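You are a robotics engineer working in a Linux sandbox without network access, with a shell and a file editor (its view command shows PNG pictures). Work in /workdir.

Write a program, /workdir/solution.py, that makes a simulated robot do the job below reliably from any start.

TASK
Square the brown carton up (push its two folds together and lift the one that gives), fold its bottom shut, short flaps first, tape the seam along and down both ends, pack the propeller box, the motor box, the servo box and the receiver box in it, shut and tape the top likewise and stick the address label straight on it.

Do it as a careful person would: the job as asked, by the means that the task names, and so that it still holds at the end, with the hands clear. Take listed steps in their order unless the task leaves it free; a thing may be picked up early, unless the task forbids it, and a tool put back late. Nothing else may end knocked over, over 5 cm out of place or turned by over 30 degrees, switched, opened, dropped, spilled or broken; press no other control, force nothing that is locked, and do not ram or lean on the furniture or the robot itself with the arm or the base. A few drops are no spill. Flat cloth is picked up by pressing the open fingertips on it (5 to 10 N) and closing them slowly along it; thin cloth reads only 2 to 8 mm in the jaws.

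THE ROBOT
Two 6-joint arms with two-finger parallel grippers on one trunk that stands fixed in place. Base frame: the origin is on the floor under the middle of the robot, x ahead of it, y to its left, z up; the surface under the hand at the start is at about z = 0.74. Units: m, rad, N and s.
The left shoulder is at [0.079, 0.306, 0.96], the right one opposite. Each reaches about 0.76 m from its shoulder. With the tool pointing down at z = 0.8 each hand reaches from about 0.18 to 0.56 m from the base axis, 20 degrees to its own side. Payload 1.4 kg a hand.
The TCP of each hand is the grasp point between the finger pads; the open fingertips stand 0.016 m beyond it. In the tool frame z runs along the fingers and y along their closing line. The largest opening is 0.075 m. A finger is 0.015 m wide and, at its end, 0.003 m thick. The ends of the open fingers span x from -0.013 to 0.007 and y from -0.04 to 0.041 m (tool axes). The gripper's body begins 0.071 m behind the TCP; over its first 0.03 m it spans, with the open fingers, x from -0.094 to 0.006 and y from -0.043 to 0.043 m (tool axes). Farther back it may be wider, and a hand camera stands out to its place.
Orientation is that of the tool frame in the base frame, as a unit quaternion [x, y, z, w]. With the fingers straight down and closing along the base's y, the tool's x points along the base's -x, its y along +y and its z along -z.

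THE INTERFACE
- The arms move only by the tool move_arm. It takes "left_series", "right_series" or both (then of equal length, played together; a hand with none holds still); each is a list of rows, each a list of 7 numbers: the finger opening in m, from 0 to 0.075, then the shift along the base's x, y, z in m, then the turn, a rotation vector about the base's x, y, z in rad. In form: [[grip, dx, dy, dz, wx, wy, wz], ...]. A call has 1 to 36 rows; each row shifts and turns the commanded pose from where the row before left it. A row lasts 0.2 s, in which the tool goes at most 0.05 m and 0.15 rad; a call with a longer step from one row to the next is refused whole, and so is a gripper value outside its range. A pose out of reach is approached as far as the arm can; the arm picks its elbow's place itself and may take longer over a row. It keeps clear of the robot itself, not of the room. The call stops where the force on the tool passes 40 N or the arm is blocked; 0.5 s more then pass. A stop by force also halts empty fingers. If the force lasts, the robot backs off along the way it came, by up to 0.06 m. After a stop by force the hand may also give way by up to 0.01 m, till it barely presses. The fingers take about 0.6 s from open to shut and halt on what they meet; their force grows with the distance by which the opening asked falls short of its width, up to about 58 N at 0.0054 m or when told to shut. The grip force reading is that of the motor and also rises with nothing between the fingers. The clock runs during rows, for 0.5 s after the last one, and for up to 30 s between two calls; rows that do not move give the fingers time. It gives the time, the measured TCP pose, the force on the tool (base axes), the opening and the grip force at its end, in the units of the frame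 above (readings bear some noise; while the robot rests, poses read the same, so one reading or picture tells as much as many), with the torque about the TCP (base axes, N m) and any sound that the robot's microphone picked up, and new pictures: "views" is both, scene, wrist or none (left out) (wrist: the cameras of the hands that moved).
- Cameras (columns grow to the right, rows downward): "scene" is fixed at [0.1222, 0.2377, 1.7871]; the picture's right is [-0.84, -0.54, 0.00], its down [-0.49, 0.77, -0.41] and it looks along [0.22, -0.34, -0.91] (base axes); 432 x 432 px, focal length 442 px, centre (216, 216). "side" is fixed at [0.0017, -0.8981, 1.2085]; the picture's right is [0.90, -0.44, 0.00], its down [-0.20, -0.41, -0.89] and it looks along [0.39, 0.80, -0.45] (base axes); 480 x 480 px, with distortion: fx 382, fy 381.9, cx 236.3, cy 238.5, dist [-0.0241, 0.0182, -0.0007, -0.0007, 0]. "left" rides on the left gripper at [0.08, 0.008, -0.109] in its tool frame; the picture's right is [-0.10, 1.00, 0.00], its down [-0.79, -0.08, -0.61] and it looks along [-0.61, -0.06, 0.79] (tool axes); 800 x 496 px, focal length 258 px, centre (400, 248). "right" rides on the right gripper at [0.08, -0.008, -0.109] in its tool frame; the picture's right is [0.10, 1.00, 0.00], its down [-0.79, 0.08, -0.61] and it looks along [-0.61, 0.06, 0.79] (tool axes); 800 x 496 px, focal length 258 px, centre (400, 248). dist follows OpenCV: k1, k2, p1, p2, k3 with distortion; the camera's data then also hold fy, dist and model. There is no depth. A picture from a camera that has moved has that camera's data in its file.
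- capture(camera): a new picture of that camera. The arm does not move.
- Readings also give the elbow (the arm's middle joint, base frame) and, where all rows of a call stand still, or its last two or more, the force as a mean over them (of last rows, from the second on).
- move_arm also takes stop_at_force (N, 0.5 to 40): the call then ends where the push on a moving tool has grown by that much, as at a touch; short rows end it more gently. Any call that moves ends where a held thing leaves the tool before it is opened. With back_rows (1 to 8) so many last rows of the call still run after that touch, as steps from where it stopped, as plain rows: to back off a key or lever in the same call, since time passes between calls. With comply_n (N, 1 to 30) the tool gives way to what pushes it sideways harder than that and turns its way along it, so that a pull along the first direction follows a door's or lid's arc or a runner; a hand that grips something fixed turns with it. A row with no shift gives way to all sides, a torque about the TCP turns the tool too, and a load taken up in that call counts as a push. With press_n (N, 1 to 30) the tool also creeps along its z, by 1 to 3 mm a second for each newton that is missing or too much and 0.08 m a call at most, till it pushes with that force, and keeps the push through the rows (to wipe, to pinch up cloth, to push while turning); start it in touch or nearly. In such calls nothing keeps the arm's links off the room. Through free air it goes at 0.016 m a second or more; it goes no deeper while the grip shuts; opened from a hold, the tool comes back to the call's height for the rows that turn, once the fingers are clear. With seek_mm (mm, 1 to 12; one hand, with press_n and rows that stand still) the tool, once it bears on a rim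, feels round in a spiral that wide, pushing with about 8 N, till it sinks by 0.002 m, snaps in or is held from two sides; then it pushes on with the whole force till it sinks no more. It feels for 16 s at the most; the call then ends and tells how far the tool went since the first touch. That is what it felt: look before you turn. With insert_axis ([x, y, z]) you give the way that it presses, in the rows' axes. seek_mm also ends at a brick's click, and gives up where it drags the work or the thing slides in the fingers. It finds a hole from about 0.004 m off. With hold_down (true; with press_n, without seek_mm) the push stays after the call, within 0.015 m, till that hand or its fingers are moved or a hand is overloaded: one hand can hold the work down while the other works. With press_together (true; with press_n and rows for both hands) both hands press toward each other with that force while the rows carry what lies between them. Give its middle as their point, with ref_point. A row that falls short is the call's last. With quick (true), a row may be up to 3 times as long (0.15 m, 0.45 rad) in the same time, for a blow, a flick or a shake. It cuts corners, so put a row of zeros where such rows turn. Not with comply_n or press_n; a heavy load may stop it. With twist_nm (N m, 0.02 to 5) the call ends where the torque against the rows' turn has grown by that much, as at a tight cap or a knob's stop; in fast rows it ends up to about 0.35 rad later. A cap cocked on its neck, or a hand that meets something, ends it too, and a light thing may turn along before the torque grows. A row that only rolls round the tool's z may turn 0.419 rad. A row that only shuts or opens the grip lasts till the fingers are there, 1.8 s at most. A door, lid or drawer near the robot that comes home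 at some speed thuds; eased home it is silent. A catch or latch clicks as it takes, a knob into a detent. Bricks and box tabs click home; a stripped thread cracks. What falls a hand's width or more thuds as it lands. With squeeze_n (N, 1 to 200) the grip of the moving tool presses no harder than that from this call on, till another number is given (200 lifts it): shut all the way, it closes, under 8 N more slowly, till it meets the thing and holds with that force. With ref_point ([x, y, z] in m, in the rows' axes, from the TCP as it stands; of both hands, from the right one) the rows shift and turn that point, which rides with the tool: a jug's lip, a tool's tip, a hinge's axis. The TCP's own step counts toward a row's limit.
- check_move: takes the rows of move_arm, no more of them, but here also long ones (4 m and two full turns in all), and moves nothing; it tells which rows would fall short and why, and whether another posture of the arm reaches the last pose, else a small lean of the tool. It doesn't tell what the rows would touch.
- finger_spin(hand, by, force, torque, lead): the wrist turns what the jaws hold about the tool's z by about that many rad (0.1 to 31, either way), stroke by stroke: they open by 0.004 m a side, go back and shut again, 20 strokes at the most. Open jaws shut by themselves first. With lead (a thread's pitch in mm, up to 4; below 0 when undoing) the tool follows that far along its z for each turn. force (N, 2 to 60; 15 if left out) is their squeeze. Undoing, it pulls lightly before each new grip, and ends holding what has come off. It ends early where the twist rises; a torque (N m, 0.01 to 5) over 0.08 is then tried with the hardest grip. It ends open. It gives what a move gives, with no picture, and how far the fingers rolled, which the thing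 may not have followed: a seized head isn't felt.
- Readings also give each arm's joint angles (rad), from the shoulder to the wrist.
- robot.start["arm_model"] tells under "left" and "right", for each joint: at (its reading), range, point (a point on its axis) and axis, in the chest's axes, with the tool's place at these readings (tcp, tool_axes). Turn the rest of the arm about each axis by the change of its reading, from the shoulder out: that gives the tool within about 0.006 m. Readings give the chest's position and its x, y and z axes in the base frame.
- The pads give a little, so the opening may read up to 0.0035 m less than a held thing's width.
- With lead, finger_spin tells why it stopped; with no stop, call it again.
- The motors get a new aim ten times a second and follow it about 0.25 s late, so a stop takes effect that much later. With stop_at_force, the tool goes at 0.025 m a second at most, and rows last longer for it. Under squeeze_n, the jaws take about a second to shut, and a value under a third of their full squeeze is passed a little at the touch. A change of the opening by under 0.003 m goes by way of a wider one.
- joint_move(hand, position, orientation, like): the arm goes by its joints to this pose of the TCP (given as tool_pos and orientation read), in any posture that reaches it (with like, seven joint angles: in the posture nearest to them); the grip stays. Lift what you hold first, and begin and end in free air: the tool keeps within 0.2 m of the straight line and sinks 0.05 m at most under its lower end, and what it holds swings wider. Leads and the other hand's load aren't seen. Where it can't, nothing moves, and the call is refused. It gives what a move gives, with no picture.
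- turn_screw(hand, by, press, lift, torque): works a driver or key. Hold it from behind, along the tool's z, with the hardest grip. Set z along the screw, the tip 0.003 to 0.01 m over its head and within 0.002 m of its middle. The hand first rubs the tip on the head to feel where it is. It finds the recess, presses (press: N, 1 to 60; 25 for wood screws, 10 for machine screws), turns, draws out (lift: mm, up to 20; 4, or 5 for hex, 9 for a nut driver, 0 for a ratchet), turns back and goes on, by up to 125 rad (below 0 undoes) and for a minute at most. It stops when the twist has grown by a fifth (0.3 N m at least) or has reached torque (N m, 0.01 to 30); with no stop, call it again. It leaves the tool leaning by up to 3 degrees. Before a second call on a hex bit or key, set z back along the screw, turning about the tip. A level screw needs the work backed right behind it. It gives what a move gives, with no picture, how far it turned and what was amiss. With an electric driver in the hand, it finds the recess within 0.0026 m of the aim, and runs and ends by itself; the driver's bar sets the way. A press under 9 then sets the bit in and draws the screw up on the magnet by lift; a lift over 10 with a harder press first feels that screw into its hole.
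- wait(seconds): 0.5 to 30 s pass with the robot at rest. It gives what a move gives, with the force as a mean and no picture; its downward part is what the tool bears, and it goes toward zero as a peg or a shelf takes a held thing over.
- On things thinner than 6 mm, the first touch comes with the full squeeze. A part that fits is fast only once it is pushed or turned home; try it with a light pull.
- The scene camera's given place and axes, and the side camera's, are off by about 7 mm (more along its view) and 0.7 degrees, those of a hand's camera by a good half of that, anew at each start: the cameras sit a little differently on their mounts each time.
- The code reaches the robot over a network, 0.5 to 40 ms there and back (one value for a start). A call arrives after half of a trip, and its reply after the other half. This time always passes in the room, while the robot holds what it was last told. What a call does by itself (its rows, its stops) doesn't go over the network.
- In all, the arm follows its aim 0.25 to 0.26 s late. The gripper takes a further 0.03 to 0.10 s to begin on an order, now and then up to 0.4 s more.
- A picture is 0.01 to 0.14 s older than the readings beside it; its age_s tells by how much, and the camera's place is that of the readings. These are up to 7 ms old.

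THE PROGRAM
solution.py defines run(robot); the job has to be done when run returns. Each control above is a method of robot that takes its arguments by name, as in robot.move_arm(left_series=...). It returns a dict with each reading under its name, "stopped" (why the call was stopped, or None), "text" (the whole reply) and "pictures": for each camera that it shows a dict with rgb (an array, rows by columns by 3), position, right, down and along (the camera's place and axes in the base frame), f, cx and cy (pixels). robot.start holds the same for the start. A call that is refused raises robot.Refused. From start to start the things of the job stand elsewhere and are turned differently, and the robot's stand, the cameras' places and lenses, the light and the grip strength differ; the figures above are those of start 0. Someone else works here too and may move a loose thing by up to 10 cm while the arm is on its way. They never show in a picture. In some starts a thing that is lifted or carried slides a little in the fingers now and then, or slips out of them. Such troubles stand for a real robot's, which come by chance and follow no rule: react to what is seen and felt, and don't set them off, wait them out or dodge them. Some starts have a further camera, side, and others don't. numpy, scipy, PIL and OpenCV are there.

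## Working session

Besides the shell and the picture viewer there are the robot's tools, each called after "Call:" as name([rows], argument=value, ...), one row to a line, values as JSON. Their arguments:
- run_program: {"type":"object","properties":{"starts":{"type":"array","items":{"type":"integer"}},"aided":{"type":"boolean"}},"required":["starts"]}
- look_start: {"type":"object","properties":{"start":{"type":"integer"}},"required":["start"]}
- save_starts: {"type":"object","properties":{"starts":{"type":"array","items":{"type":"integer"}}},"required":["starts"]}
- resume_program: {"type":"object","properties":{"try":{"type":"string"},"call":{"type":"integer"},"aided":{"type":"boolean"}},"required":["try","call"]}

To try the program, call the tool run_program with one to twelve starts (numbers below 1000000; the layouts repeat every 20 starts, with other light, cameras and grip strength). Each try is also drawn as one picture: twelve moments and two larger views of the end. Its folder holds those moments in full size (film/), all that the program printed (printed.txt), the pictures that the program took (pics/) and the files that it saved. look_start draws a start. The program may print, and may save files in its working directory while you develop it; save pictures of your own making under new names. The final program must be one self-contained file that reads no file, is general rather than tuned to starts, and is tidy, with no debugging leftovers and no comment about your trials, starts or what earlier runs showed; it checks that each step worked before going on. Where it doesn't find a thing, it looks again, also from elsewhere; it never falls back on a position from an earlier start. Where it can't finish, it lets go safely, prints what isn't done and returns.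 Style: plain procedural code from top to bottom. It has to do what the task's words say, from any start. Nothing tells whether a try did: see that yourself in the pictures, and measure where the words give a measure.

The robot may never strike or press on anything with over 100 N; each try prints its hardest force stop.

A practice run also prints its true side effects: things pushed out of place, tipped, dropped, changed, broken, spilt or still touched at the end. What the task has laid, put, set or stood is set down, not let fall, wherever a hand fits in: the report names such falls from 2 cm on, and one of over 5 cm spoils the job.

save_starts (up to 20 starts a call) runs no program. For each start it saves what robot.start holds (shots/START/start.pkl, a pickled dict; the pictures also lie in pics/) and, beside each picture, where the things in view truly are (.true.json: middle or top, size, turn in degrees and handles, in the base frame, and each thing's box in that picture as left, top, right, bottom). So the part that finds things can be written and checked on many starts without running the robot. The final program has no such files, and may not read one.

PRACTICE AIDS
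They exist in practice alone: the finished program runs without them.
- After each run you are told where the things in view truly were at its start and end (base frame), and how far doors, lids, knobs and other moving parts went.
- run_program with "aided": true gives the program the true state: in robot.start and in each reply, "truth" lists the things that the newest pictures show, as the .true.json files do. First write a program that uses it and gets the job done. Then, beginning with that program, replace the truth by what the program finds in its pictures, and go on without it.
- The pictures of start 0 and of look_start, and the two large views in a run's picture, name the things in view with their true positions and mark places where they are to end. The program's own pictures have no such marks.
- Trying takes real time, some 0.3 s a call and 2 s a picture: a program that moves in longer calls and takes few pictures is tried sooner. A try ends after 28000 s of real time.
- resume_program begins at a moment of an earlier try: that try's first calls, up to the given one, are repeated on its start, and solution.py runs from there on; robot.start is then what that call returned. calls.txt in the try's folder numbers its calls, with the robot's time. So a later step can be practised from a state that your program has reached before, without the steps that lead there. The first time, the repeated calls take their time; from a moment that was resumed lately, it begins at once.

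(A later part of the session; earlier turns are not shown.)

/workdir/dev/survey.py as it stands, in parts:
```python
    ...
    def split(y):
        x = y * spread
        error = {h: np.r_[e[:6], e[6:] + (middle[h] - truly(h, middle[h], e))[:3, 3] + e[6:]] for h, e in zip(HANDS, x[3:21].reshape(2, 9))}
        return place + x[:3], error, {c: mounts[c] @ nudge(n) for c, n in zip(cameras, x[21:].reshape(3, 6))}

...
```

```bash
cd /workdir/dev; cat see.py flaps.py
```

```text
from survey import *

BOXES = {"propeller box": ("yellow", (0.14, 0.036, 0.034)), "motor box": ("red", (0.052, 0.052, 0.04)),
         "servo box": ("blue", (0.066, 0.042, 0.036)), "receiver box": ("green", (0.072, 0.044, 0.026))}
ROLL, ROLLER, HANDLE = np.array([0.033, 0.0096, 0]), np.array([0.138, -0.0525, 0]), -0.0178
GUN_HEIGHT, LABEL_HEIGHT = 0.029, 0.075
END = LONG / 2 + BOARD
SIDES = (-X, X, Y, -Y)


def box_corners(size):
    return np.multiply(size, (-0.5, -0.5, 0)), np.multiply(size, (0.5, 0.5, 1))


def box_faces(lo, hi):
    return cuboid(lo, hi)[[[0, 1, 3, 2], [4, 5, 7, 6], [0, 1, 5, 4], [2, 3, 7, 6], [0, 2, 6, 4], [1, 3, 7, 5]]]


def gun_faces():
    """The red parts of the gun, its handle and hub. x runs along the handle toward the roll, z up from the lying gun's middle."""
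    hub = ROLL + 0.025 * Z
    rim = [hub + rot(Z, a) @ (0.0357 * X) for a in range(0, 361, 15)]
    return np.vstack([box_faces((-0.1535, HANDLE - 0.0098, -0.013), (-0.026, HANDLE + 0.0098, 0.013)), [[hub, *rim[k:k + 3]] for k in range(0, 24, 2)]])


def label_faces():
    """The label round its middle. x runs away from the tab that stands out of the feeder."""
    return np.array([[[-0.057, -0.038, 0], [0.057, -0.038, 0], [0.057, 0.038, 0], [-0.057, 0.038, 0]]])


def faces_of(name, size):
    """The coloured faces of a thing that lies at the origin."""
    if name in BOXES:
        return box_faces(*box_corners(size))
    return gun_faces() + GUN_HEIGHT * Z if name == "gun" else label_faces() + LABEL_HEIGHT * Z


def colour_of(name):
    return BOXES[name][0] if name in BOXES else "red" if name == "gun" else "white"


def thing_blocks(name, T, size=None):
    """What a thing takes up when it lies on the table at T."""
    if name in BOXES:
        return [block(T, *box_corners(size))]
    if name == "label":
        return [block(T, (-0.034, -0.06, 0), (0.088, 0.06, LABEL_HEIGHT)), block(T, (-0.057, -0.038, LABEL_HEIGHT - 0.002), (0, 0.038, LABEL_HEIGHT))]
    return [block(T, (-0.022, -0.045, 0), (0.087, 0.064, 0.058)), block(T, (0.06, -0.066, 0), (0.153, 0, 0.056)),
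            block(T, (-0.154, HANDLE - 0.011, 0), (-0.02, HANDLE + 0.011, 0.046))]


def note(name, T, size=None):
    S["things"][name] = T, size
    S["world"][name] = thing_blocks(name, T, size)


def spot(name, views, near, span):
    """Look for a thing on the table in these views, within span of near. Notes it and tells whether it is there."""
    if name in BOXES:
        a, b, c = BOXES[name][1]
        sizes = sorted({(a, b, c), (a, c, b), (b, c, a)}, key=lambda size: size != S["things"].get(name, (None, (a, b, c)))[1])
        shapes = [(size, range(-45, 45, 15) if size[0] == size[1] else range(-90, 90, 15)) for size in sizes if size[2] < 0.08]
    else:
        shapes = [(None, range(-180, 180, 10) if name == "gun" else range(-80, 81, 10))]
    alike = corners_of(S["world"].get({"motor box": "gun", "gun": "motor box"}.get(name), []))
    views = [dict(view, hidden=view["hidden"] | paint(view, alike, 3)) for view in views]
    colour, found = colour_of(name), []
    for size, yaws in shapes:
        faces, yaws = faces_of(name, size), np.radians(yaws) + near[2]
        place, score = match(views, colour, faces, match(views, colour, faces, near, span, yaws)[0], 0.03, yaws)
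        place, share, doubt = fit_shape(views, colour, lambda x: apply(frame(*x), faces), place, [0.02, 0.02, 0.3])
        DBG[0]("spot", name, place, score, share, doubt)
        if score > 0.35 and share > 0.55 and (doubt < (0.004, 0.004, 0.08)).all():
            found.append((share - 0.15 * bool(found), frame(*place), size))
        if share > 0.7:
            break
    if found:
        note(name, *max(found, key=lambda f: f[0])[1:])
    return bool(found)


def vantage(hand, target, distance, elsewhere=0, facing=Z):
    """A pose from which the hand's camera sees the target, which faces that way."""
    chance, clear, home = np.random.default_rng(elsewhere), gauge(hand), joints(hand, parking(hand))[0]
    now, best = (aimed(hand) @ S["mount"][hand])[:3, 3], (-np.inf, parking(hand))
    for azimuth, slope, roll, down, far in chance.uniform([0, 20, 0, 14, 0.85], [360, 60, 360, 28, 1.25], (400, 5)):
        d = rot(Z, azimuth) @ rot(Y, slope) @ Z * distance * far
        if unit(d) @ facing > 0.5 and np.linalg.norm(target + d - now) > 0.12 * bool(elsewhere):
            T = pose(target + d, aim(-d, Z) @ rot(Z, roll) @ rot(X, -down)) @ inv(S["mount"][hand])
            q, room = joints(hand, T)
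            if room > 0.15:
                score = min(clear(*balls(hand, q, OPEN)).min(), 0.06) - 0.006 * np.linalg.norm(q - home)
                best = max(best, (score, T), key=lambda b: b[0])
    return best[1]


def find(names, near):
    """Look for these things round a place, and again from elsewhere and farther off till they are found."""
    for k, side in enumerate((0, 0, 0.2, -0.2, 0.45, -0.45)):
        target = np.array([near[0], np.clip(near[1] + side, -0.6, 0.4), TABLE])
        hand = HANDS[int(target[1] < -0.08)]
        travel(hand, vantage(hand, target, 0.3 + 0.02 * k, k))
        views = [look(hand)]
        park(hand)
        views.insert(0, look("scene"))
        names = [name for name in names if not spot(name, views, np.r_[target[:2], 0], 0.3)]
        if not names:
            return views
    raise Trouble(f"the {names[0]} is not found")


def table_edges(views):
    """The table's near, left and right edge, as rows (nx, ny, offset)."""
    cells = level_grid(S["carton"], 0.75, TABLE)
    seen_as = sum(table_map(view, "table", cells) for view in views)
    near = clearance(world_without("table", "stand", "leaflet"))(cells.reshape(-1, 3)).reshape(seen_as.shape)
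    parts = cv2.connectedComponents(cv2.morphologyEx(((seen_as > 0.3) | (near < 0.01)).astype(np.uint8), cv2.MORPH_OPEN, np.ones((5, 5))))[1]
    votes = np.where((parts == parts[len(parts) // 2, len(parts) // 2]) | (near < 0.02), 1, -0.6)
    shown = (seen_as != 0) & (clear_of_stand(cells[..., None, :]) > 0.01)
    cells, votes = cells[shown] - frame(*S["carton"][:3])[:3, 3], votes[shown]

    def edge(n, along, least, most, beyond):
        band = (cells @ n > beyond) & (cells @ along > least) & (cells @ along < most)
        strips = np.bincount((cells[band] @ n / CELL).astype(int), votes[band])
        k = np.cumsum(strips).argmax() + 1
        return min(strips[k - 3:k].sum(), -2 * strips[k:k + 3].sum()), *n[:2], -k * CELL - n[:2] @ S["carton"][:2]

    fits = [np.array([edge(-x, y, -0.4, 0.4, 0), edge(y, x, -0.15, 0.4, 0.3), edge(-y, x, -0.15, 0.4, 0.3)])
            for x, y, _ in (rot(Z, yaw).T for yaw in range(-35, 36))]
    return max(fits, key=lambda fit: fit[:, 0].sum())[:, 1:]


def carton_faces(x):
    """The carton's walls and flaps. x holds its place, its shear, the angles of its upper and its lower flaps, and whether it lies.

    The flaps come in the order near, far, left, right. A lying carton has its upper flaps away from the robot."""
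    faces, lying = [], round(x[12])
    for n, upper, lower in zip(SIDES, x[4:8], x[8:12]):
        middle, edge = n * (WIDE / 2 + BOARD, END, 0), np.abs(n[[1, 0, 2]]) * (WIDE / 2 + BOARD, END, 0)
        faces.append([middle + s * edge + z * HIGH / 2 * Z for s, z in ((-1, -1), (1, -1), (1, 1), (-1, 1))])
        for s, angle in ((1, upper), (-1, lower)):
            over = BOARD * np.sin(angle) ** 2 * abs(n[0])
            root, out = middle + s * (HIGH / 2 + over) * Z, (FLAP + over) * (s * np.cos(angle) * Z - np.sin(angle) * n)
            faces.append([root - 0.96 * edge, root + 0.96 * edge, root + 0.96 * edge + out, root - 0.96 * edge + out])
    faces = np.array(faces) @ np.array([[np.cos(x[3]), np.sin(x[3]), 0], Y, Z]) * (1, 1 - 0.026 * np.sin(x[3]) ** 2, 1)
    middle = WIDE / 2 * np.cos(x[3]) + BOARD if lying else rim_height(x) - HIGH / 2
    return apply(frame(*x[:3]) @ pose(middle * Z, rot(Y, 90 * lying)), faces)


def rim_height(x):
    return HIGH + (BOARD if x[8] > 0.8 else FLAP)


def carton_frame():
    """The carton's frame on the table, and the height of its upper hinges when it stands."""
    return frame(*S["carton"][:3]), rim_height(S["carton"])


def shear():
    return np.degrees(S["carton"][3])


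def flaps():
    return np.degrees(S["carton"][4:8])


def lying():
    return S["carton"][12] > 0.5


def expect(place=None, shear=None, upper=None, lower=None, lying=None):
    """Change what is believed of the carton (angles in degrees), and what it takes up."""
    x = S["carton"] = S["carton"].copy()
    for part, value, scale in ((x[:3], place, 1), (x[3:4], shear, DEGREE), (x[4:8], upper, DEGREE), (x[8:12], lower, DEGREE), (x[12:], lying, 1)):
        part[:] = part if value is None else np.multiply(value, scale)
    S["guesses"].insert(0, x)
    S["world"]["carton"] = [block(pose(q.mean(0), aim(np.cross(q[1] - q[0], q[3] - q[0]), q[1] - q[0])), -half, half)
                            for q in carton_faces(x) for half in [np.r_[np.linalg.norm(q[[1, 3]] - q[0], axis=1), BOARD] / 2]]


def fit_carton(views, x, search):
    """Fit the carton to these views, beginning at x or, with search, at the place round it that suits the first view best."""
    shut = np.abs(x[4:12] - np.pi / 2) < 0.02
    spread = np.r_[0.03, 0.03, 0.2, (0.3 if shut.any() else 10) * DEGREE, np.where(shut, 0.1, [12] * 4 + [2] * 4) * DEGREE, 0.001]
    if search:
        faces = carton_faces(np.r_[0, 0, 0, x[3:]]) - TABLE * Z
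        x = np.r_[match(views[:1], "brown", faces, x[:3], 0.18, x[2] + np.radians(np.arange(-42, 43, 6)))[0], x[3:]]
    return fit_shape(views, "brown", carton_faces, x, spread)


def check_things(views):
    """Look for the things that are no longer where they were noted."""
    scene = views[0]
    hidden = scene["hidden"] | paint(scene, carton_faces(S["carton"]), 3)
    for name in ("gun", *BOXES):
        if name in S["world"]:
            T, size = S["things"][name]
            shown = paint(scene, apply(T, faces_of(name, size))) > hidden
            like = tint(scene, colour_of(name))[..., 1][shown]
            if len(like) > 100 and like.mean() < 0.4:
                DBG[0]("moved", name, like.mean())
                if not spot(name, views, place_of(T), 0.15):
                    del S["world"][name]


def card_area(views, x):
    """The area by which card outweighs table and paper where these views should show the carton."""
    area = 0
    for view in views:
        card, table, paper = (tint(view, colour)[..., 1][paint(view, carton_faces(x)) > view["hidden"]].sum() for colour in ("brown", "table", "white"))
        area += (card - table - paper) * (np.linalg.norm(view["T"][:3, 3] - np.r_[x[:2], TABLE + 0.08]) / view["f"]) ** 2
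    return area


def best_fit(views):
    """Of the states expected of the carton, the one that suits these views best, and the share of its outline that they show."""
    guesses = [x for k, x in enumerate(S["guesses"]) if all(np.abs(x - newer).max() > 0.02 for newer in S["guesses"][:k])]
    best = (None, 0, -np.inf)
    for search in (False, True):
        for x in guesses:
            if not search or best[1] < 0.75:
                fitted, share, _ = fit_carton(views, x, search)
                merit = share + 10 * card_area(views, fitted)
                DBG[0]("guess", x, fitted, share, merit)
                best = (fitted, share, merit) if merit > best[2] + 0.05 else best
    return best[:2]


def see_carton():
    """Measure the carton from three sides, and tell which of the states expected of it since the last look it is in. Gives the views."""
    for k in range(3):
        for hand in HANDS:
            travel(hand, vantage(hand, np.r_[S["carton"][:2], TABLE + 0.08], 0.38, k))
        views = [look(hand) for hand in HANDS]
        park(*HANDS)
        views.insert(0, look("scene"))
        x, share = best_fit(views)
        DBG[0]("carton", x, share)
        if share > 0.5 - 0.075 * k:
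            S["carton"], S["guesses"] = x, []
            expect()
            check_things(views)
            return views
    raise Trouble("the carton is not found as it should be")


def check_unmoved():
    """Make sure that no bare table shows where the carton should be."""
    view = look("scene")
    inside = cv2.erode(paint(view, carton_faces(S["carton"])), np.ones((5, 5))) > view["hidden"]
    bare = cv2.morphologyEx((inside & (tint(view, "table")[..., 1] > 0.5)).astype(np.uint8), cv2.MORPH_OPEN, np.ones((3, 3))).sum()
    DBG[0]("bare", bare)
    require(bare < 80, "the carton has moved")
from handle import *


def on_flap(top, n, angle, out, along, off=0):
    """The point over the flap of the wall that faces n, that far out from its hinge, and the flap's outer normal."""
    up, normal = (rot(np.cross(n, Z), angle) @ v for v in (Z, n))
    hinge = n * (WIDE / 2, LONG / 2, 0) + (top - BOARD * abs(n[1])) * Z
    return hinge + out * up + along * np.abs(np.cross(n, Z)) + (BOARD + 0.004 + off) * normal, normal


def short_pose(hand, F, top, angle, off=0, push=0):
    at = lambda *values: np.interp(angle, [0, 45, 90, 150], values)
    if hand == "left":
        n, along, R = Y, 0, axes(at(-105, -95, -90, -90), at(55, 45, 35, 22), at(40, 20, 0, 0))
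    else:
        n, along, R = -Y, -0.01, axes(at(34, 39, 44, 50), at(55, 35, 22, 5), at(80, 50, 20, 0))
    p, normal = on_flap(top, n, angle, at(0.062, 0.062, 0.06, 0.052), along, off)
    return bearing(hand, F @ tip(p, R), -push * F[:3, :3] @ normal)


def long_pose(hand, F, top, angle, off=0, push=0):
    at = lambda *values: np.interp(angle, [0, 45, 90], values)
    if hand == "left":
        n, along, R = X, 0.07, axes(at(-114, -112, -110), at(68, 60, 52), at(-80, -45, -10))
    else:
        n, along, R = -X, 0.06, axes(at(15, 35, 32), at(36, 32, 32), at(92, 100, 95))
    p, normal = on_flap(top, n, angle, at(0.068, 0.064, 0.06), along, off)
    return bearing(hand, F @ tip(p, R), -push * F[:3, :3] @ normal)


def lying_pose(F, top, height):
    """The right hand lies across both short flaps: its fingertips on the left one, its heel on the right one."""
    at = lambda *values: np.interp(height, [0, 0.035], values)
    return F @ tip([at(-0.023, -0.006), 0.062, top - 0.002 + height], axes(at(79, 84), 42 - 120 * height, 180))


def hinge_pose(F, top, angle, off=0):
    """The left hand's jaws round the left edge of the far long flap, which stands at this angle."""
    return F @ pose([(WIDE + BOARD) / 2, 0, top], rot(Y, -angle)) @ pose([0, 0.103 + off, 0.06 + off / 3], axes(-90, 62))


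def over_pose(hand, F, top, angle, off=0, push=0):
    """The right hand reaches over the near long flap and bears down on the far one."""
    return bearing(hand, F @ tip(on_flap(top, X, angle, 0.055, -0.06, off)[0], axes(60, 20)), -push * Z)


def to_flap(hand, place, F, top, angle=0):
    hover(hand, place(hand, F, top, angle, 0.02), 0)


def bend(place, F, top, push, speed=0.06, **angles):
    """Take each hand named through its flap's angles."""
    play({h: route(h, [place(h, F, top, a, 0, push * min(1, a / 30)) for a in angles[h]], speed) for h in angles})


def fold_short(most, rest):
    """Bend the short flaps in, beyond flat as far as there is room, so that their creases set."""
    F, top = carton_frame()
    for hand in HANDS[::-1]:
        to_flap(hand, short_pose, F, top)
    check_unmoved()
    expect(upper=(0, 0, *rest))
    bend(short_pose, F, top, 3, **{h: np.linspace(0, a, 10) for h, a in zip(HANDS, most)})
    pause(10)
    bend(short_pose, F, top, 0, 0.09, **{h: np.linspace(a, 45, 5)[1:] for h, a in zip(HANDS, most)})
    see_carton()


def start_long(F, top):
    """Get the long flaps over short flaps that spring up: the right hand keeps these down till a long flap does."""
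    far = flaps()[1]
    lead = hover("left", hinge_pose(F, top, far, 0.05), 0.04)
    check_unmoved()
    go("left", shifted(hinge_pose(F, top, far), lead), speed=0.06)
    lead = settle({"left": hinge_pose(F, top, far)})["left"]
    go("left", aimed("left"), grip=0, squeeze_n=200)
    DBG[0]("pinched", gap("left"))
    require(gap("left") > 0.0008, "the jaws have missed the far flap")
    go("left", shifted(hinge_pose(F, top, 0), lead), speed=0.05, spin=0.3)
    ahead = hover("right", lying_pose(F, top, 0.1), 0)
    go("right", *[shifted(lying_pose(F, top, height), ahead) for height in (0.035, 0)], speed=0.06)
    settle({"right": lying_pose(F, top, 0)})
    DBG[0]("show", "lying")
    go("left", *[shifted(hinge_pose(F, top, a), lead) for a in (12, 24, 35)], speed=0.05, spin=0.3)
    go("right", shifted(lying_pose(F, top, 0), 0.1 * Z), speed=0.08)
    go("left", *[shifted(hinge_pose(F, top, a), lead) for a in (50, 65)], speed=0.05, spin=0.3)
    expect(upper=(0, 65, 88, 88))
    to_flap("right", over_pose, F, top, 62)
    bend(over_pose, F, top, 1, right=(64,))
    DBG[0]("show", "far")
    go("left", *[shifted(hinge_pose(F, top, a), lead) for a in (67, 69)], grip=0.02)
    bend(over_pose, F, top, 3, right=(72,))
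    go("left", shifted(hinge_pose(F, top, 69, 0.05), lead), speed=0.08)
    bend(over_pose, F, top, 8, right=(80, 90))
    expect(upper=(0, 88, 88, 88))
    to_flap("left", long_pose, F, top, 90)
    go("left", bearing("left", long_pose("left", F, top, 90), -18 * Z - 3 * F[:3, 0]), speed=0.06)
    DBG[0]("show", "ready")
    go("right", over_pose("right", F, top, 90, 0.03), speed=0.08)
    to_flap("right", long_pose, F, top)
    bend(long_pose, F, top, 5, right=(0, 10, 20, 35))
    DBG[0]("show", "near")
    bend(long_pose, F, top, 5, right=(50, 70, 90))


def fold_long(springy):
    """Bend the long flaps down over the short ones and hold them there till their creases set."""
    F, top = carton_frame()
    if springy:
        start_long(F, top)
    else:
        for hand in HANDS[::-1]:
            to_flap(hand, long_pose, F, top)
        check_unmoved()
        bend(long_pose, F, top, 5, **{h: (0, 10, 20, 35, 50, 70, 90) for h in HANDS})
    DBG[0]("show", "both")
    expect(upper=(52, 52, 88, 88))
    pause(25)
    bend(long_pose, F, top, 0, 0.09, **{h: (75, 60, 45, 30) for h in HANDS})
    see_carton()
```

```bash
cd /workdir/dev; cat tape.py pack.py; ls -la ../runs/080_start182 | head -20; cat data.py data2.py t_st.py t_mv.py; cat wrap.py
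```

```text
from flaps import *

TAIL = 0.052


def gun_grip():
    """The tool's pose relative to the middle of the gun that it holds."""
    return shifted(S["held"]["right"][2], -GUN_HEIGHT * Z)


def grip_is_good():
    """Look how the gun lies in the jaws, and allow for a small shift."""
    name, hold, grip = S["held"]["right"]
    hub = faces_of(name, None)[6:]
    shift, share, _ = fit_shape([look("right", False)], "red", lambda x: apply(measured("right") @ inv(grip), hub + x), np.zeros(3), [0.006] * 3)
    DBG[0]("grip", shift, share)
    S["held"]["right"] = name, hold, shifted(grip, -shift)
    return share > 0.5 and np.linalg.norm(shift) < 0.012


def gun_at(F, y, z, angle):
    """The gun's pose with its roller here in the seam's plane and its handle raised by this angle from the way it goes."""
    R = rot(X, angle) @ np.column_stack([-Y, Z, -X])
    return F @ pose([0, y, z] - R @ ROLLER, R)


def on_lid(F, point, R, slant=0):
    """A function that gives the left hand's aim for a height over this point of the carton, and a push on it."""
    return lambda height, push=0: bearing("left", F @ tip(point + (0.004 + height) * Z, R), push * (slant * F[:3, 1] - Z))


def press_down(place, height, opening, push):
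    """Lower the left hand onto the carton's top till it bears on it with this force."""
    lead = hover("left", place(height), opening)
    go("left", *[shifted(place(h, p), lead) for h, p in ((0.03, 0), (0.015, 4), (0, 5), (0, push))], speed=0.05)


def let_up(place):
    go("left", place(0.01), place(0.04), speed=0.1)
    park("left")


def roller_aim(F, y, z, facing, angle, push, off=0):
    """The aim that presses the roller on this point of the carton, whose normal is tilted to the left by facing."""
    roller, middle = apply(inv(gun_grip()), [ROLLER, ROLL])
    normal = rot(X, -facing) @ Z
    T = gun_at(F, *([y, z] + (0.012 + off) * normal[1:]), angle) @ gun_grip()
    T = bearing("right", shifted(T, F[:3, :3] @ S["lead"]), 4.5 * Z, middle)
    return bearing("right", T, -push * F[:3, :3] @ normal, roller)


def roll(F, *steps, speed=0.04):
    """Take the roller through these steps, keeping it over the seam. Gives its place on the carton."""
    go("right", *[roller_aim(F, *step) for step in steps], speed=speed, spin=0.4)
    require(holding("right"), "the gun has slipped out")
    now = apply(inv(F) @ measured("right") @ inv(gun_grip()), ROLLER)
    S["lead"][0] -= 0.6 * now[0]
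    DBG[0]("roll", steps[-1], now, S["lead"])
    return now


def tape_on(F, top):
    """Hold the flaps shut, start the tape on the right end and roll it up over the edge onto them."""
    up, start = top + BOARD, top + BOARD - TAIL
    lead = S["lead"] = np.zeros(3)
    held = on_lid(F, np.array([0, 0.075, up]), axes(-90, 42, 0))
    travel("right", roller_aim(F, -END, start, -90, 120, 0, 0.032))
    check_unmoved()
    press_down(held, 0.06, 0.06, 13)
    if not grip_is_good():
        note_slide("right")
        let_up(held)
        put_away("right")
        raise Trouble("the gun has slid in the jaws")
    lead[2] = start - roll(F, (-END, start, -90, 120, 0, 0.018))[2]
    roll(F, (-END, start, -90, 120, 0, 0.008))
    roll(F, (-END, start, -90, 120, 8))
    DBG[0]("show", "tape starts")
    roll(F, (-END, start + 0.01, -90, 120, 8))
    S["heard"] = ""
    wall = roll(F, (-END, up - 0.02, -90, 120, 8))[1]
    require(any(roll(F, (-END, up + rise, -90, 112, 6))[1] > wall + 0.012 for rise in (-0.006, 0, 0.006, 0.012, 0.018, 0.024)),
            "the roller does not climb onto the carton")
    lead[2] = 0
    roll(F, (-END + 0.02, up, 0, 100, 0, 0.004))
    roll(F, (-END + 0.02, up, 0, 95, 0, -0.003), (-END + 0.024, up, 0, 90, 9))
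    roll(F, (-0.07, up, 0, 82, 9))
    require(roll(F, (-0.04, up, 0, 80, 9))[1] > -0.07, "the roller does not run along the seam")
    expect(upper=90)
    let_up(held)


def plan_left_end(F, up):
    """The gun's angle at the left end and the left hand's hold on the carton, such that the gun's handle passes under the left arm."""
    def spheres(hand, poses):
        return [np.concatenate(part) for part in zip(*[balls(hand, joints(hand, to_read(hand, T))[0], 0.022 * (hand == "right")) for T in poses])]

    def between(a, b):
        return (np.linalg.norm(a[0][:, None] - b[0], axis=2) - a[1][:, None] - b[1]).min()

    from_things, from_beam, found = clearance(world_without("carton")), clearance([beam_and(0.018)]), []
    for low in (36, 32):
        steps = [(y, up, 0, low, 8) for y in (0.08, 0.1, END, END + 0.016)] + [(END, up, 90, low, 0, 0.026), (END, up - 0.024, 90, low, 0, 0.004),
                                                                             (END, up - 0.03, 90, low, 8), (END, up - TAIL, 90, low, 8), (END, up - TAIL, 90, low, 0, 0.004)]
        aims = [roller_aim(F, *step) for step in steps]
        rolling, waiting = spheres("right", aims), spheres("right", aims[::len(aims) - 1])
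        for azimuth in (-125, -120, -115, -130):
            for lean in (51, 45, 58):
                held = on_lid(F, np.array([0.062, 0.078, up]), axes(azimuth, lean, -42), 0.15)
                pressing, lifted = spheres("left", [held(0, 18)]), spheres("left", [held(0.01), held(0.04)])
                clear = [between(pressing, rolling), between(lifted, waiting), (from_things(pressing[0]) - pressing[1]).min() - 0.005,
                         0.1 * (min(joints("left", held(*at))[1] for at in ((0, 18), (0.04,))) - 0.03), (from_beam(rolling[0]) - rolling[1]).min() + (low == 36)]
                found.append((min(*clear, 0.008), low, held))
    return max(found, key=lambda f: f[0])[1:]


def tape_off(F, top):
    """Roll the tape on to the left end and down it, and cut it there."""
    up = top + BOARD
    low, held = plan_left_end(F, up)
    DBG[0]("left end", low, held(0)[:3, 2])
    roll(F, (0.02, up, 0, 60, 9))
    S["lead"][1] = 0.08 - roll(F, (0.08, up, 0, low, 8))[1]
    press_down(held, 0.04, 0, 18)
    level = roll(F, (0.095, up, 0, low, 8))[2]
    require(any(roll(F, (END + beyond, up, 0, low, 7, -0.002))[2] < level - 0.008 for beyond in (-0.008, 0, 0.008, 0.016, 0.024)), "the roller does not leave the top")
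    edge, S["lead"][1] = level - 0.012, 0
    for off in (0.004, 0.014, 0.024):
        sag = edge - 0.024 - roll(F, (END, edge - 0.004, 90, low, 0, off + 0.012), (END, edge - 0.024, 90, low, 0, off))[2]
        if sag > -0.008:
            break
    S["lead"][2] = sag
    roll(F, (END, edge - 0.024, 90, low, 0, -0.004), (END, edge - 0.028, 90, low, 8), speed=0.03)
    roll(F, (END, edge - 0.04, 90, low, 8), speed=0.03)
    torn = "snap" in S["heard"]
    tail = edge - roll(F, (END, edge - TAIL, 90, low, 8), speed=0.03)[2]
    S["strips"].append("flawed" if torn or tail < 0.03 else "whole")
    DBG[0]("show", "tape down")
    roll(F, (END, edge - TAIL, 90, low, 0, 0.004))
    let_up(held)
    roll(F, (END, edge - TAIL, 90, 66, 1))
    roll(F, (END, up - 0.04, 90, 66, 0, 0.06), (END, up + 0.06, 90, 70, 0, 0.06), speed=0.1)


def tape_share(views, points, across, normal):
    """How much of this line, on a face with this normal, differs in colour from the card on both sides, or None if the views show too little."""
    strips, votes = points + np.array([-0.058, 0, 0.058])[:, None, None] * across, np.zeros(len(points))
    for view in views:
        if unit(view["T"][:3, 3] - points.mean(0)) @ normal > 0.45:
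            redness = table_map(view, "redness", strips)
            if redness[::2].any():
                votes += (redness[1] != 0) * np.where(np.abs(redness[1] - np.median(redness[::2][redness[::2] != 0])) > 0.022, 1, -0.45)
    return (votes[votes != 0] > 0).mean() if (votes != 0).mean() > 0.6 else None


def taped():
    """Look whether tape runs along the seam and down both ends."""
    views, (F, top) = see_carton(), carton_frame()
    stretches = [("right", np.linspace([0, -0.11, 0], [0, 0.11, 0], 24), Z)]
    stretches += [(hand, np.linspace([0, s * END, -0.012], [0, s * END, -0.03], 8), s * F[:3, 1]) for hand, s in zip(HANDS, (1, -1))]
    for hand, points, normal in stretches:
        points = apply(F, points + (top + BOARD) * Z)
        for k in range(4):
            share = tape_share(views, points, F[:3, 0], normal)
            DBG[0]("taped", normal, share)
            if (share or 0) > 0.7:
                break
            if k == 3 or (k and share is not None):
                return False
            travel(hand, vantage(hand, points.mean(0), 0.24, k, normal))
            views.append(look(hand))
            park(hand)
    S["guesses"] = []
    expect(upper=90)
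    return True


def tape_seam():
    fetch("gun")
    F, top = carton_frame()
    tape_on(F, top)
    tape_off(F, top)
    put_away("right")


def sealed():
    """Whether a whole strip, or two flawed ones over each other, are seen to hold the flaps."""
    return ("whole" in S["strips"] or len(S["strips"]) > 1) and taped()
from tape import *

LANES = {"propeller box": 0.036, "motor box": -0.024, "servo box": -0.024, "receiver box": 0.036}


def in_carton(name):
    """Look into the carton for this box."""
    F, top = carton_frame()
    travel("right", F @ pose([0, -0.008, 0.25], rot(Y, -12) @ aim(-Z, -Y)))
    for view in (look("right"), look("scene")):
        mouth = paint(view, [apply(F, cuboid((-WIDE / 2, -LONG / 2, top), (WIDE / 2, LONG / 2, top)))])
        far = np.linalg.norm(view["T"][:3, 3] - F[:3, 3])
        area = (tint(view, BOXES[name][0])[..., 1] > 0.5)[mouth > view["hidden"]].sum() * (far / view["f"]) ** 2
        DBG[0]("inside", name, area)
        if area > 0.0005:
            return True
    return False


def stow(name):
    """Put a box into the carton, on what is in its lane. The hand only just fits the carton's length."""
    fetch(name)
    F, lane, size = carton_frame()[0], LANES[name], S["things"][name][1]
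    floor = 2 * BOARD + sum(S["things"][other][1][2] for other in S["packed"] if LANES[other] == lane)
    depth = apply(inv(S["held"]["right"][2]), cuboid(*box_corners(size)))[:, 2].max()
    tilt = 0 if lane < 0 else 10 if floor < 0.02 else 5
    at = lambda y, z, tilt=tilt: F @ pose([lane, -y, z], rot(Y, -tilt) @ aim(-Z, -Y))
    above, entry, low = at(0.008, 0.25, 12), at(0.008, 0.125), at(-0.014, floor + depth + 0.0003 * tilt + 0.001)
    lead = hover("right", above)
    require(holding("right"), f"the {name} has slipped out")
    check_unmoved()
    go("right", shifted(at(0.008, 0.18), lead), shifted(entry, lead), speed=0.1)
    lead = settle({"right": entry})["right"]
    go("right", shifted(at(-0.014, 0.1), lead), speed=0.06)
    lead = lower("right", low, lead)
    release("right")
    go("right", *[shifted(T, lead) for T in (at(-0.014, 0.1), entry, at(0.008, 0.18), above)], speed=0.1)


def pack(name):
    if name in S["world"] or not in_carton(name):
        stow(name)
        require(in_carton(name), f"the {name} is not in the carton")
    S["packed"].append(name)
    see_carton()
total 62984
drwxr-xr-x   2 agent agent    4096 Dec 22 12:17 .
drwxr-xr-x 187 agent agent    4096 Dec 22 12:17 ..
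-rw-r--r--   1 agent agent   13725 Jan  1  1970 calls.txt
-rw-r--r--   1 agent agent 1145865 Jan  1  1970 film.png
-rw-r--r--   1 agent agent 9658435 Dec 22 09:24 log.pkl
-rw-r--r--   1 agent agent   55661 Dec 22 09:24 log.txt
-rw-r--r--   1 agent agent  525101 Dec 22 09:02 p000_left.png
-rw-r--r--   1 agent agent  497176 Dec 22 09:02 p000_right.png
-rw-r--r--   1 agent agent  257865 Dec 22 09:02 p000_scene.png
-rw-r--r--   1 agent agent  293403 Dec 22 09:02 p000_side.png
-rw-r--r--   1 agent agent  257498 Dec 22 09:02 p004_scene.png
-rw-r--r--   1 agent agent  518969 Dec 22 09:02 p006_left.png
-rw-r--r--   1 agent agent  498470 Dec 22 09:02 p008_left.png
-rw-r--r--   1 agent agent  537716 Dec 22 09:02 p010_left.png
-rw-r--r--   1 agent agent  494877 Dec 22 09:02 p012_left.png
-rw-r--r--   1 agent agent  504068 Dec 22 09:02 p014_left.png
-rw-r--r--   1 agent agent  505583 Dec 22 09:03 p016_left.png
-rw-r--r--   1 agent agent  541046 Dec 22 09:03 p018_left.png
-rw-r--r--   1 agent agent  503331 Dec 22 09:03 p020_left.png
import pickle,glob,json
from cam import *
np.set_printoptions(precision=4, suppress=True, linewidth=200)
def rundir(n): return sorted(glob.glob(f'/workdir/runs/{n:03d}_*'))[0] if n else sorted(glob.glob('/workdir/runs/*'))[-1]
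def loadlog(n):
    d=rundir(n) if not isinstance(n,str) else sorted(glob.glob('/workdir/runs/*'+n))[-1]; out=[]
    with open(d+'/log.pkl','rb') as f:
        while True:
            try: out.append(pickle.load(f))
            except EOFError: break
    return d,out
def views(n,cams=None):
    """(call, camera, view, last reading, truth)"""
    d,L=loadlog(n); last=None; truth=None
    for k,name,kw,e,aims in L:
        if 't' in e: last=e
        truth=e.get('truth',truth)
        for c,p in e['pictures'].items():
            if cams and c not in cams: continue
            im=cv2.imread(f'{d}/p{k:03d}_{c}.png')
            if im is None: continue
            yield k,c,view_of(dict(p,rgb=im[...,::-1].copy())),last,truth
def shot(i):
    d=pickle.load(open(f'/workdir/shots/{i}/start.pkl','rb')); T={}
    for f in glob.glob(f'/workdir/shots/{i}/pics/*.true.json'):
        for t in json.load(open(f))['things']: T[t['name']]=t
    return d,T
def tool(r,h): return pose(r[h+'_tool_pos'],Rotation.from_quat(r[h+'_orientation']).as_matrix())
def draw(img,view,segs,col=(0,255,0),s=1,T=None):
    for a,b in segs:
        P=np.linspace(a,b,8); TT=view['T'] if T is None else T
        ok=((P-TT[:3,3])@TT[:3,2])>0.01
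        p=(project(view,P,T)+0.5)*s-0.5
        for i in range(7):
            if ok[i] and ok[i+1] and abs(p[i:i+2]).max()<1e4: cv2.line(img,tuple((p[i]*16).astype(int)),tuple((p[i+1]*16).astype(int)),col,1,cv2.LINE_AA,4)
def big(view,s): return np.ascontiguousarray(cv2.resize(view['rgb'],None,fx=s,fy=s,interpolation=cv2.INTER_CUBIC))
def save(img,name='m'): cv2.imwrite(f'/workdir/tmp/{name}.png',img[...,::-1])
def tile(ims,cols,w):
    ims=[cv2.resize(i,(w,int(i.shape[0]*w/i.shape[1])),interpolation=cv2.INTER_AREA) for i in ims]; rows=[]
    for k in range(0,len(ims),cols):
        r=ims[k:k+cols]; h=max(i.shape[0] for i in r); R=np.zeros((h,w*cols,3),np.uint8)
        for j,i in enumerate(r): R[:i.shape[0],j*w:(j+1)*w]=i
        rows.append(R)
    return np.vstack(rows)
def boxsegs(lo,hi,T=np.eye(4)):
    c=apply(T,[[ (lo,hi)[i][0],(lo,hi)[j][1],(lo,hi)[k][2]] for i in(0,1) for j in(0,1) for k in(0,1)])
    return [(c[a],c[b]) for a in range(8) for b in range(a) if bin(a^b).count('1')==1]
"""Replay logged pictures as views, with the calibration that the run had at its end (or at that call)."""
from data import *
from survey import *
def replay(run,cams=None,lo=0,hi=10**9,final=False):
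    d,L=loadlog(run); last=None
    for k,name,kw,e,st in L:
        if 'left_tool_pos' in e: last=e
        if not lo<=k<=hi: continue
        for c,p in e['pictures'].items():
            if cams and c not in cams: continue
            im=cv2.imread(f'{d}/p{k:03d}_{c}.png')
            if im is None: continue
            S.update(load={h:NO_LOAD for h in HANDS}); S.update(L[-1][4] if final else st); S['reading']=last
            v=seen(c,dict(p,rgb=im[...,::-1].copy())); v['k']=k; v['truth']={t['name']:t for t in e.get('truth',[])}
            yield v
def start_view(i,c='scene'):
    d,T=shot(i)
    class R: start=d
    begin(R); v=seen(c,d['pictures'][c]); v['truth']=T; return v
def outline(v,faces,s=2,crop=None,col=(0,255,0),img=None):
    img=big(v,s) if img is None else img
    picks,p,n=rim_samples(v,v['T'],faces,v['hidden'],3)
    for q in p: cv2.circle(img,tuple((((q+0.5)*s-0.5)*16).astype(int)),10,col,-1,cv2.LINE_AA,4)
    if crop and len(p):
        lo=np.maximum((p.min(0)-crop)*s,0).astype(int); hi=((p.max(0)+crop)*s).astype(int); img=img[lo[1]:hi[1],lo[0]:hi[0]]
    return img
from data import *
from main import *
np.set_printoptions(precision=3,suppress=True,linewidth=200)
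def load(run,k0):
    d,L=loadlog(run)
    for k,n,kw,e,st in L:
        if 'left_tool_pos' in e: last=e
        if k==k0: break
    S.update(st); S['reading']=last; return L
from t_st import *
import survey as sv
def pic(run,k):
    d,L=loadlog(run)
    for kk,n,kw,e,st in L:
        if 'left_tool_pos' in e: last=e
        if kk==k:
            S.update(st); S['reading']=last; c=list(e['pictures'])[0]
            return seen(c,dict(e['pictures'][c],rgb=cv2.imread(f'{d}/p{k:03d}_{c}.png')[...,::-1].copy()))
if __name__=='__main__':
  ims=[]
  for run in ('079_start164','079_start167'):
    a=pic(run,4); b=pic(run,39)
    for v in (a,dict(b,T=a['T']),dict(b,T=a['T'],hidden=a['hidden']),b):
        m=match([v], "brown", flat_faces(), np.array([0.4, -0.1, 0]), 0.4, np.radians(np.arange(-45, 46, 3)))[0]
        x=find_flat(v); print(m,x)
        im=big(v,2); im[cv2.resize(v['hidden'],None,fx=2,fy=2)>0]//=2
        draw(im,v,[(q[k],q[(k+1)%4]) for q in apply(frame(*x),flat_faces()) for k in range(4)],s=2); 
        if len(ims)%3<3 and v is not b: ims.append(im)
  save(tile(ims,3,600))
# ---- development wrapper ----
import pickle, time, sys, glob, traceback
np.set_printoptions(precision=3, suppress=True, linewidth=220)
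RESUME=None; LAST=99; EXTRA=None
KNOWN=('stops so far','left_','right_','chest','truth','pictures','text','stopped','taken','left joints allow','right joints allow')
SKIP=('run','attempt','play','go','go_both','<lambda>','<genexpr>','<dictcomp>','<listcomp>','g','caller','dbg','look','pause')
TRUE={}
def caller(n=2): return '<'.join([f.name for f in traceback.extract_stack() if f.name not in SKIP][::-1][:n])
class Logged:
    def __init__(s, robot):
        s.r=robot; s.out=open('log.txt','w',buffering=1); s.std=sys.stdout; sys.stdout=s.out; s.start=robot.start; s.Refused=robot.Refused; s.n=0; s.t0=time.time()
    def keep(s,name,kw,r):
        e={k:v for k,v in r.items() if k!='pictures'}
        e['pictures']={c:{k:v for k,v in p.items() if k!='rgb'} for c,p in r.get('pictures',{}).items()}
        if 'truth' in r: TRUE.update({t['name']:dict(t,call=s.n) for t in r['truth']})
        with open('log.pkl','ab') as f: pickle.dump((s.n,name,kw,e,{k:v for k,v in S.items() if k not in('robot','reading')}),f)
        for c,p in r.get('pictures',{}).items(): cv2.imwrite(f'p{s.n:03d}_{c}.png',p['rgb'][...,::-1],[cv2.IMWRITE_PNG_COMPRESSION,1])
    def __getattr__(s,name):
        f=getattr(s.r,name)
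        def g(**kw):
            r=f(**kw); s.n+=1; s.keep(name,kw,r)
            if name=='capture': print(f'#{s.n} pic {kw["camera"]} {caller(1)}'); return r
            extra={k:v for k,v in r.items() if not (k=='t' or k.startswith(KNOWN))}
            out=f"#{s.n} t={r.get('t'):.0f} {caller()} "
            for h in HANDS:
                if h+'_series' in kw or kw.get('hand')==h:
                    T=truly(h,as_read(h,r),S['error'][h]); A=aimed(h)
                    out+=f"{h[0].upper()} e={','.join('%.0f'%v for v in (T[:3,3]-A[:3,3])*1000)} a={np.degrees(apart(A,T)[1]):.0f} F={','.join('%.0f'%v for v in r[h+'_force'])} g={r[h+'_finger_gap']*1e3:.1f} "
            if r.get('stopped'): out+=' STOP '+str(r['stopped']).replace('the force on the tool ','').replace('stopped in ','').split(';')[0][:90]
            if extra: out+=' !'+str(list(extra.values()))[:200]
            print(out)
            return r
        return g
def true_carton(recent=4):
    T={k[13:]:t for k,t in TRUE.items() if k.startswith('brown carton') and t['call']>=S['robot'].n-recent}
    if not T: return ''
    out=''
    if '' in T and 'back wall' in T:
        f,b=np.array(T['']['centre']),np.array(T['back wall']['centre']); m=(f+b)/2; out+=f"mid {m[0]:.3f} {m[1]:.3f} {m[2]-TABLE:.3f} "
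    if '' in T: out+=f"yaw {T['']['yaw']:.0f} tilt {T[''].get('tilt',0):.0f} "
    return out+' '.join(sorted(''.join(w[0] for w in k.split()[:2]).upper()+'=%.0f'%t['now'] for k,t in T.items() if 'now' in t and (abs(t['now'])>=1.5 if 'flap' in k else k=='left wall')))
def state(x): return f"{x[0]:.3f} {x[1]:.3f} yaw {np.degrees(x[2]):.1f} sh {np.degrees(x[3]):.0f} up {np.degrees(x[4:8]).round().astype(int)} lo {np.degrees(x[8:12]).round().astype(int)} {'L' if x[12]>.5 else ''}"
def dbg(tag,*a):
    if tag=='carton': print('  > carton',state(a[0]) if a[0] is not None else None,'share %.2f'%a[1],'| TRUE',true_carton())
    elif tag=='guess': print('    guess',state(a[0]),'->',state(a[1]),'%.2f %.2f'%a[2:4])
    elif tag=='spot':
        t=TRUE.get({'label':'address label','gun':'red tape gun'}.get(a[0],a[0])); e=''
        if t:
            per={'label':180,'gun':360,'motor box':90}.get(a[0],180)
            e=f"| err {np.round((a[1][:2]-t['centre'][:2])*1e3)} {(np.degrees(a[1][2])-t['yaw']-90*(a[0]=='label')+per/2)%per-per/2:.0f} z {t['centre'][2]-TABLE:.3f} age {S['robot'].n-t['call']}"
        print('  > spot',a[0],a[1],'%.2f %.2f'%a[2:4],a[4],e)
    elif tag=='merit': pass
    elif tag=='show':
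        for c in ('scene','side'):
            if c in S['mount']: S['robot'].capture(camera=c)
        print('  > show',a[0],true_carton(2))
    elif tag=='trouble':
        print('  > TROUBLE',sys.exc_info()[1],'@','<'.join([f.name for f in traceback.extract_tb(sys.exc_info()[2])][::-1][:6])); dbg('show','trouble')
        print(f'call {S["robot"].n} trouble:',str(sys.exc_info()[1])[:90],'@','<'.join([f.name for f in traceback.extract_tb(sys.exc_info()[2]) if f.name not in SKIP+('require',)][::-1][:3]),file=S['robot'].std)
    else: print('  >',tag,*[np.round(v,4) if isinstance(v,(float,np.floating)) else str(v).replace('\n','') for v in a])
def run(robot):
    L=Logged(robot); DBG[0]=dbg; first=0
    try:
        if RESUME:
            with open(glob.glob(f'/workdir/runs/{RESUME[0]}*')[0]+'/log.pkl','rb') as f:
                while True:
                    e=pickle.load(f)
                    if e[0]==RESUME[1]: break
            S['missed']=set(); S['slid']=set(); S.update(e[4]); S.update(robot=L,reading=robot.start); L.n=RESUME[1]; first=S['step']
        else:
            begin(L); furnish(); S.update(packed=[], strips=[], tries=0, step=0)
        L.keep('start',{},robot.start)
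        if EXTRA: return EXTRA()
        for k,(what,step,tries) in enumerate(STEPS):
            if first<=k<=LAST:
                S['step']=k; pause(0.5); print(f'== MARK {k} {what}: call {L.n} t={S["reading"]["t"]:.0f} wall {time.time()-L.t0:.0f} cpu {time.process_time():.0f}')
                if not attempt(step,tries):
                    print('NOT DONE',k,what,file=L.std); break
        attempt(let_go,2); attempt(return_label,2); dbg('show','end')
        print('end: call',L.n,'t',S['reading']['t'],'wall %.0f'%(time.time()-L.t0),true_carton(),file=L.std)
    except Exception:
        print(traceback.format_exc()); print(traceback.format_exc()[-900:],file=L.std)
```

```bash
cd /workdir/dev; cat > t_bf.py <<'E'
import glob,re
rows=[]
for f in sorted(glob.glob('/workdir/runs/0[678]*/log.txt')):
    L=open(f).read().split('\n'); g=[]; step=None
    for l in L:
        if l.startswith('== MARK'): step=int(l.split()[2])
        if l.startswith('    guess'): g.append(l)
        elif l.startswith('  > carton'):
            if len(g)>1:
                try:
                    m=[tuple(map(float,x.split()[-2:])) for x in g]
                    d=max(x[1] for x in m[1:])-m[0][1]
                    rows.append((d,f.split('/')[3],step,g,l))
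                except Exception as e: pass
            g=[]
rows=[r for r in rows if r[1]>='072']
print(len(rows))
for d,run,step,g,l in sorted(rows,key=lambda r:-r[0]):
    if -0.03<d<0.45:
        print(f'{d:.2f}',run,step)
        for x in g: print('   ',x.split('->')[0].split('sh')[1][:32],'->',x.split('->')[1])
        print('   ',l.split('|')[1])
E
python3 t_bf.py | cut -c1-170 | head -150
```

```text
Traceback (most recent call last):
  File "/workdir/dev/t_bf.py", line 6, in <module>
    if l.startswith('== MARK'): step=int(l.split()[2])
                                     ~~~^^^^^^^^^^^^^^
ValueError: invalid literal for int() with base 10: 'long'
```

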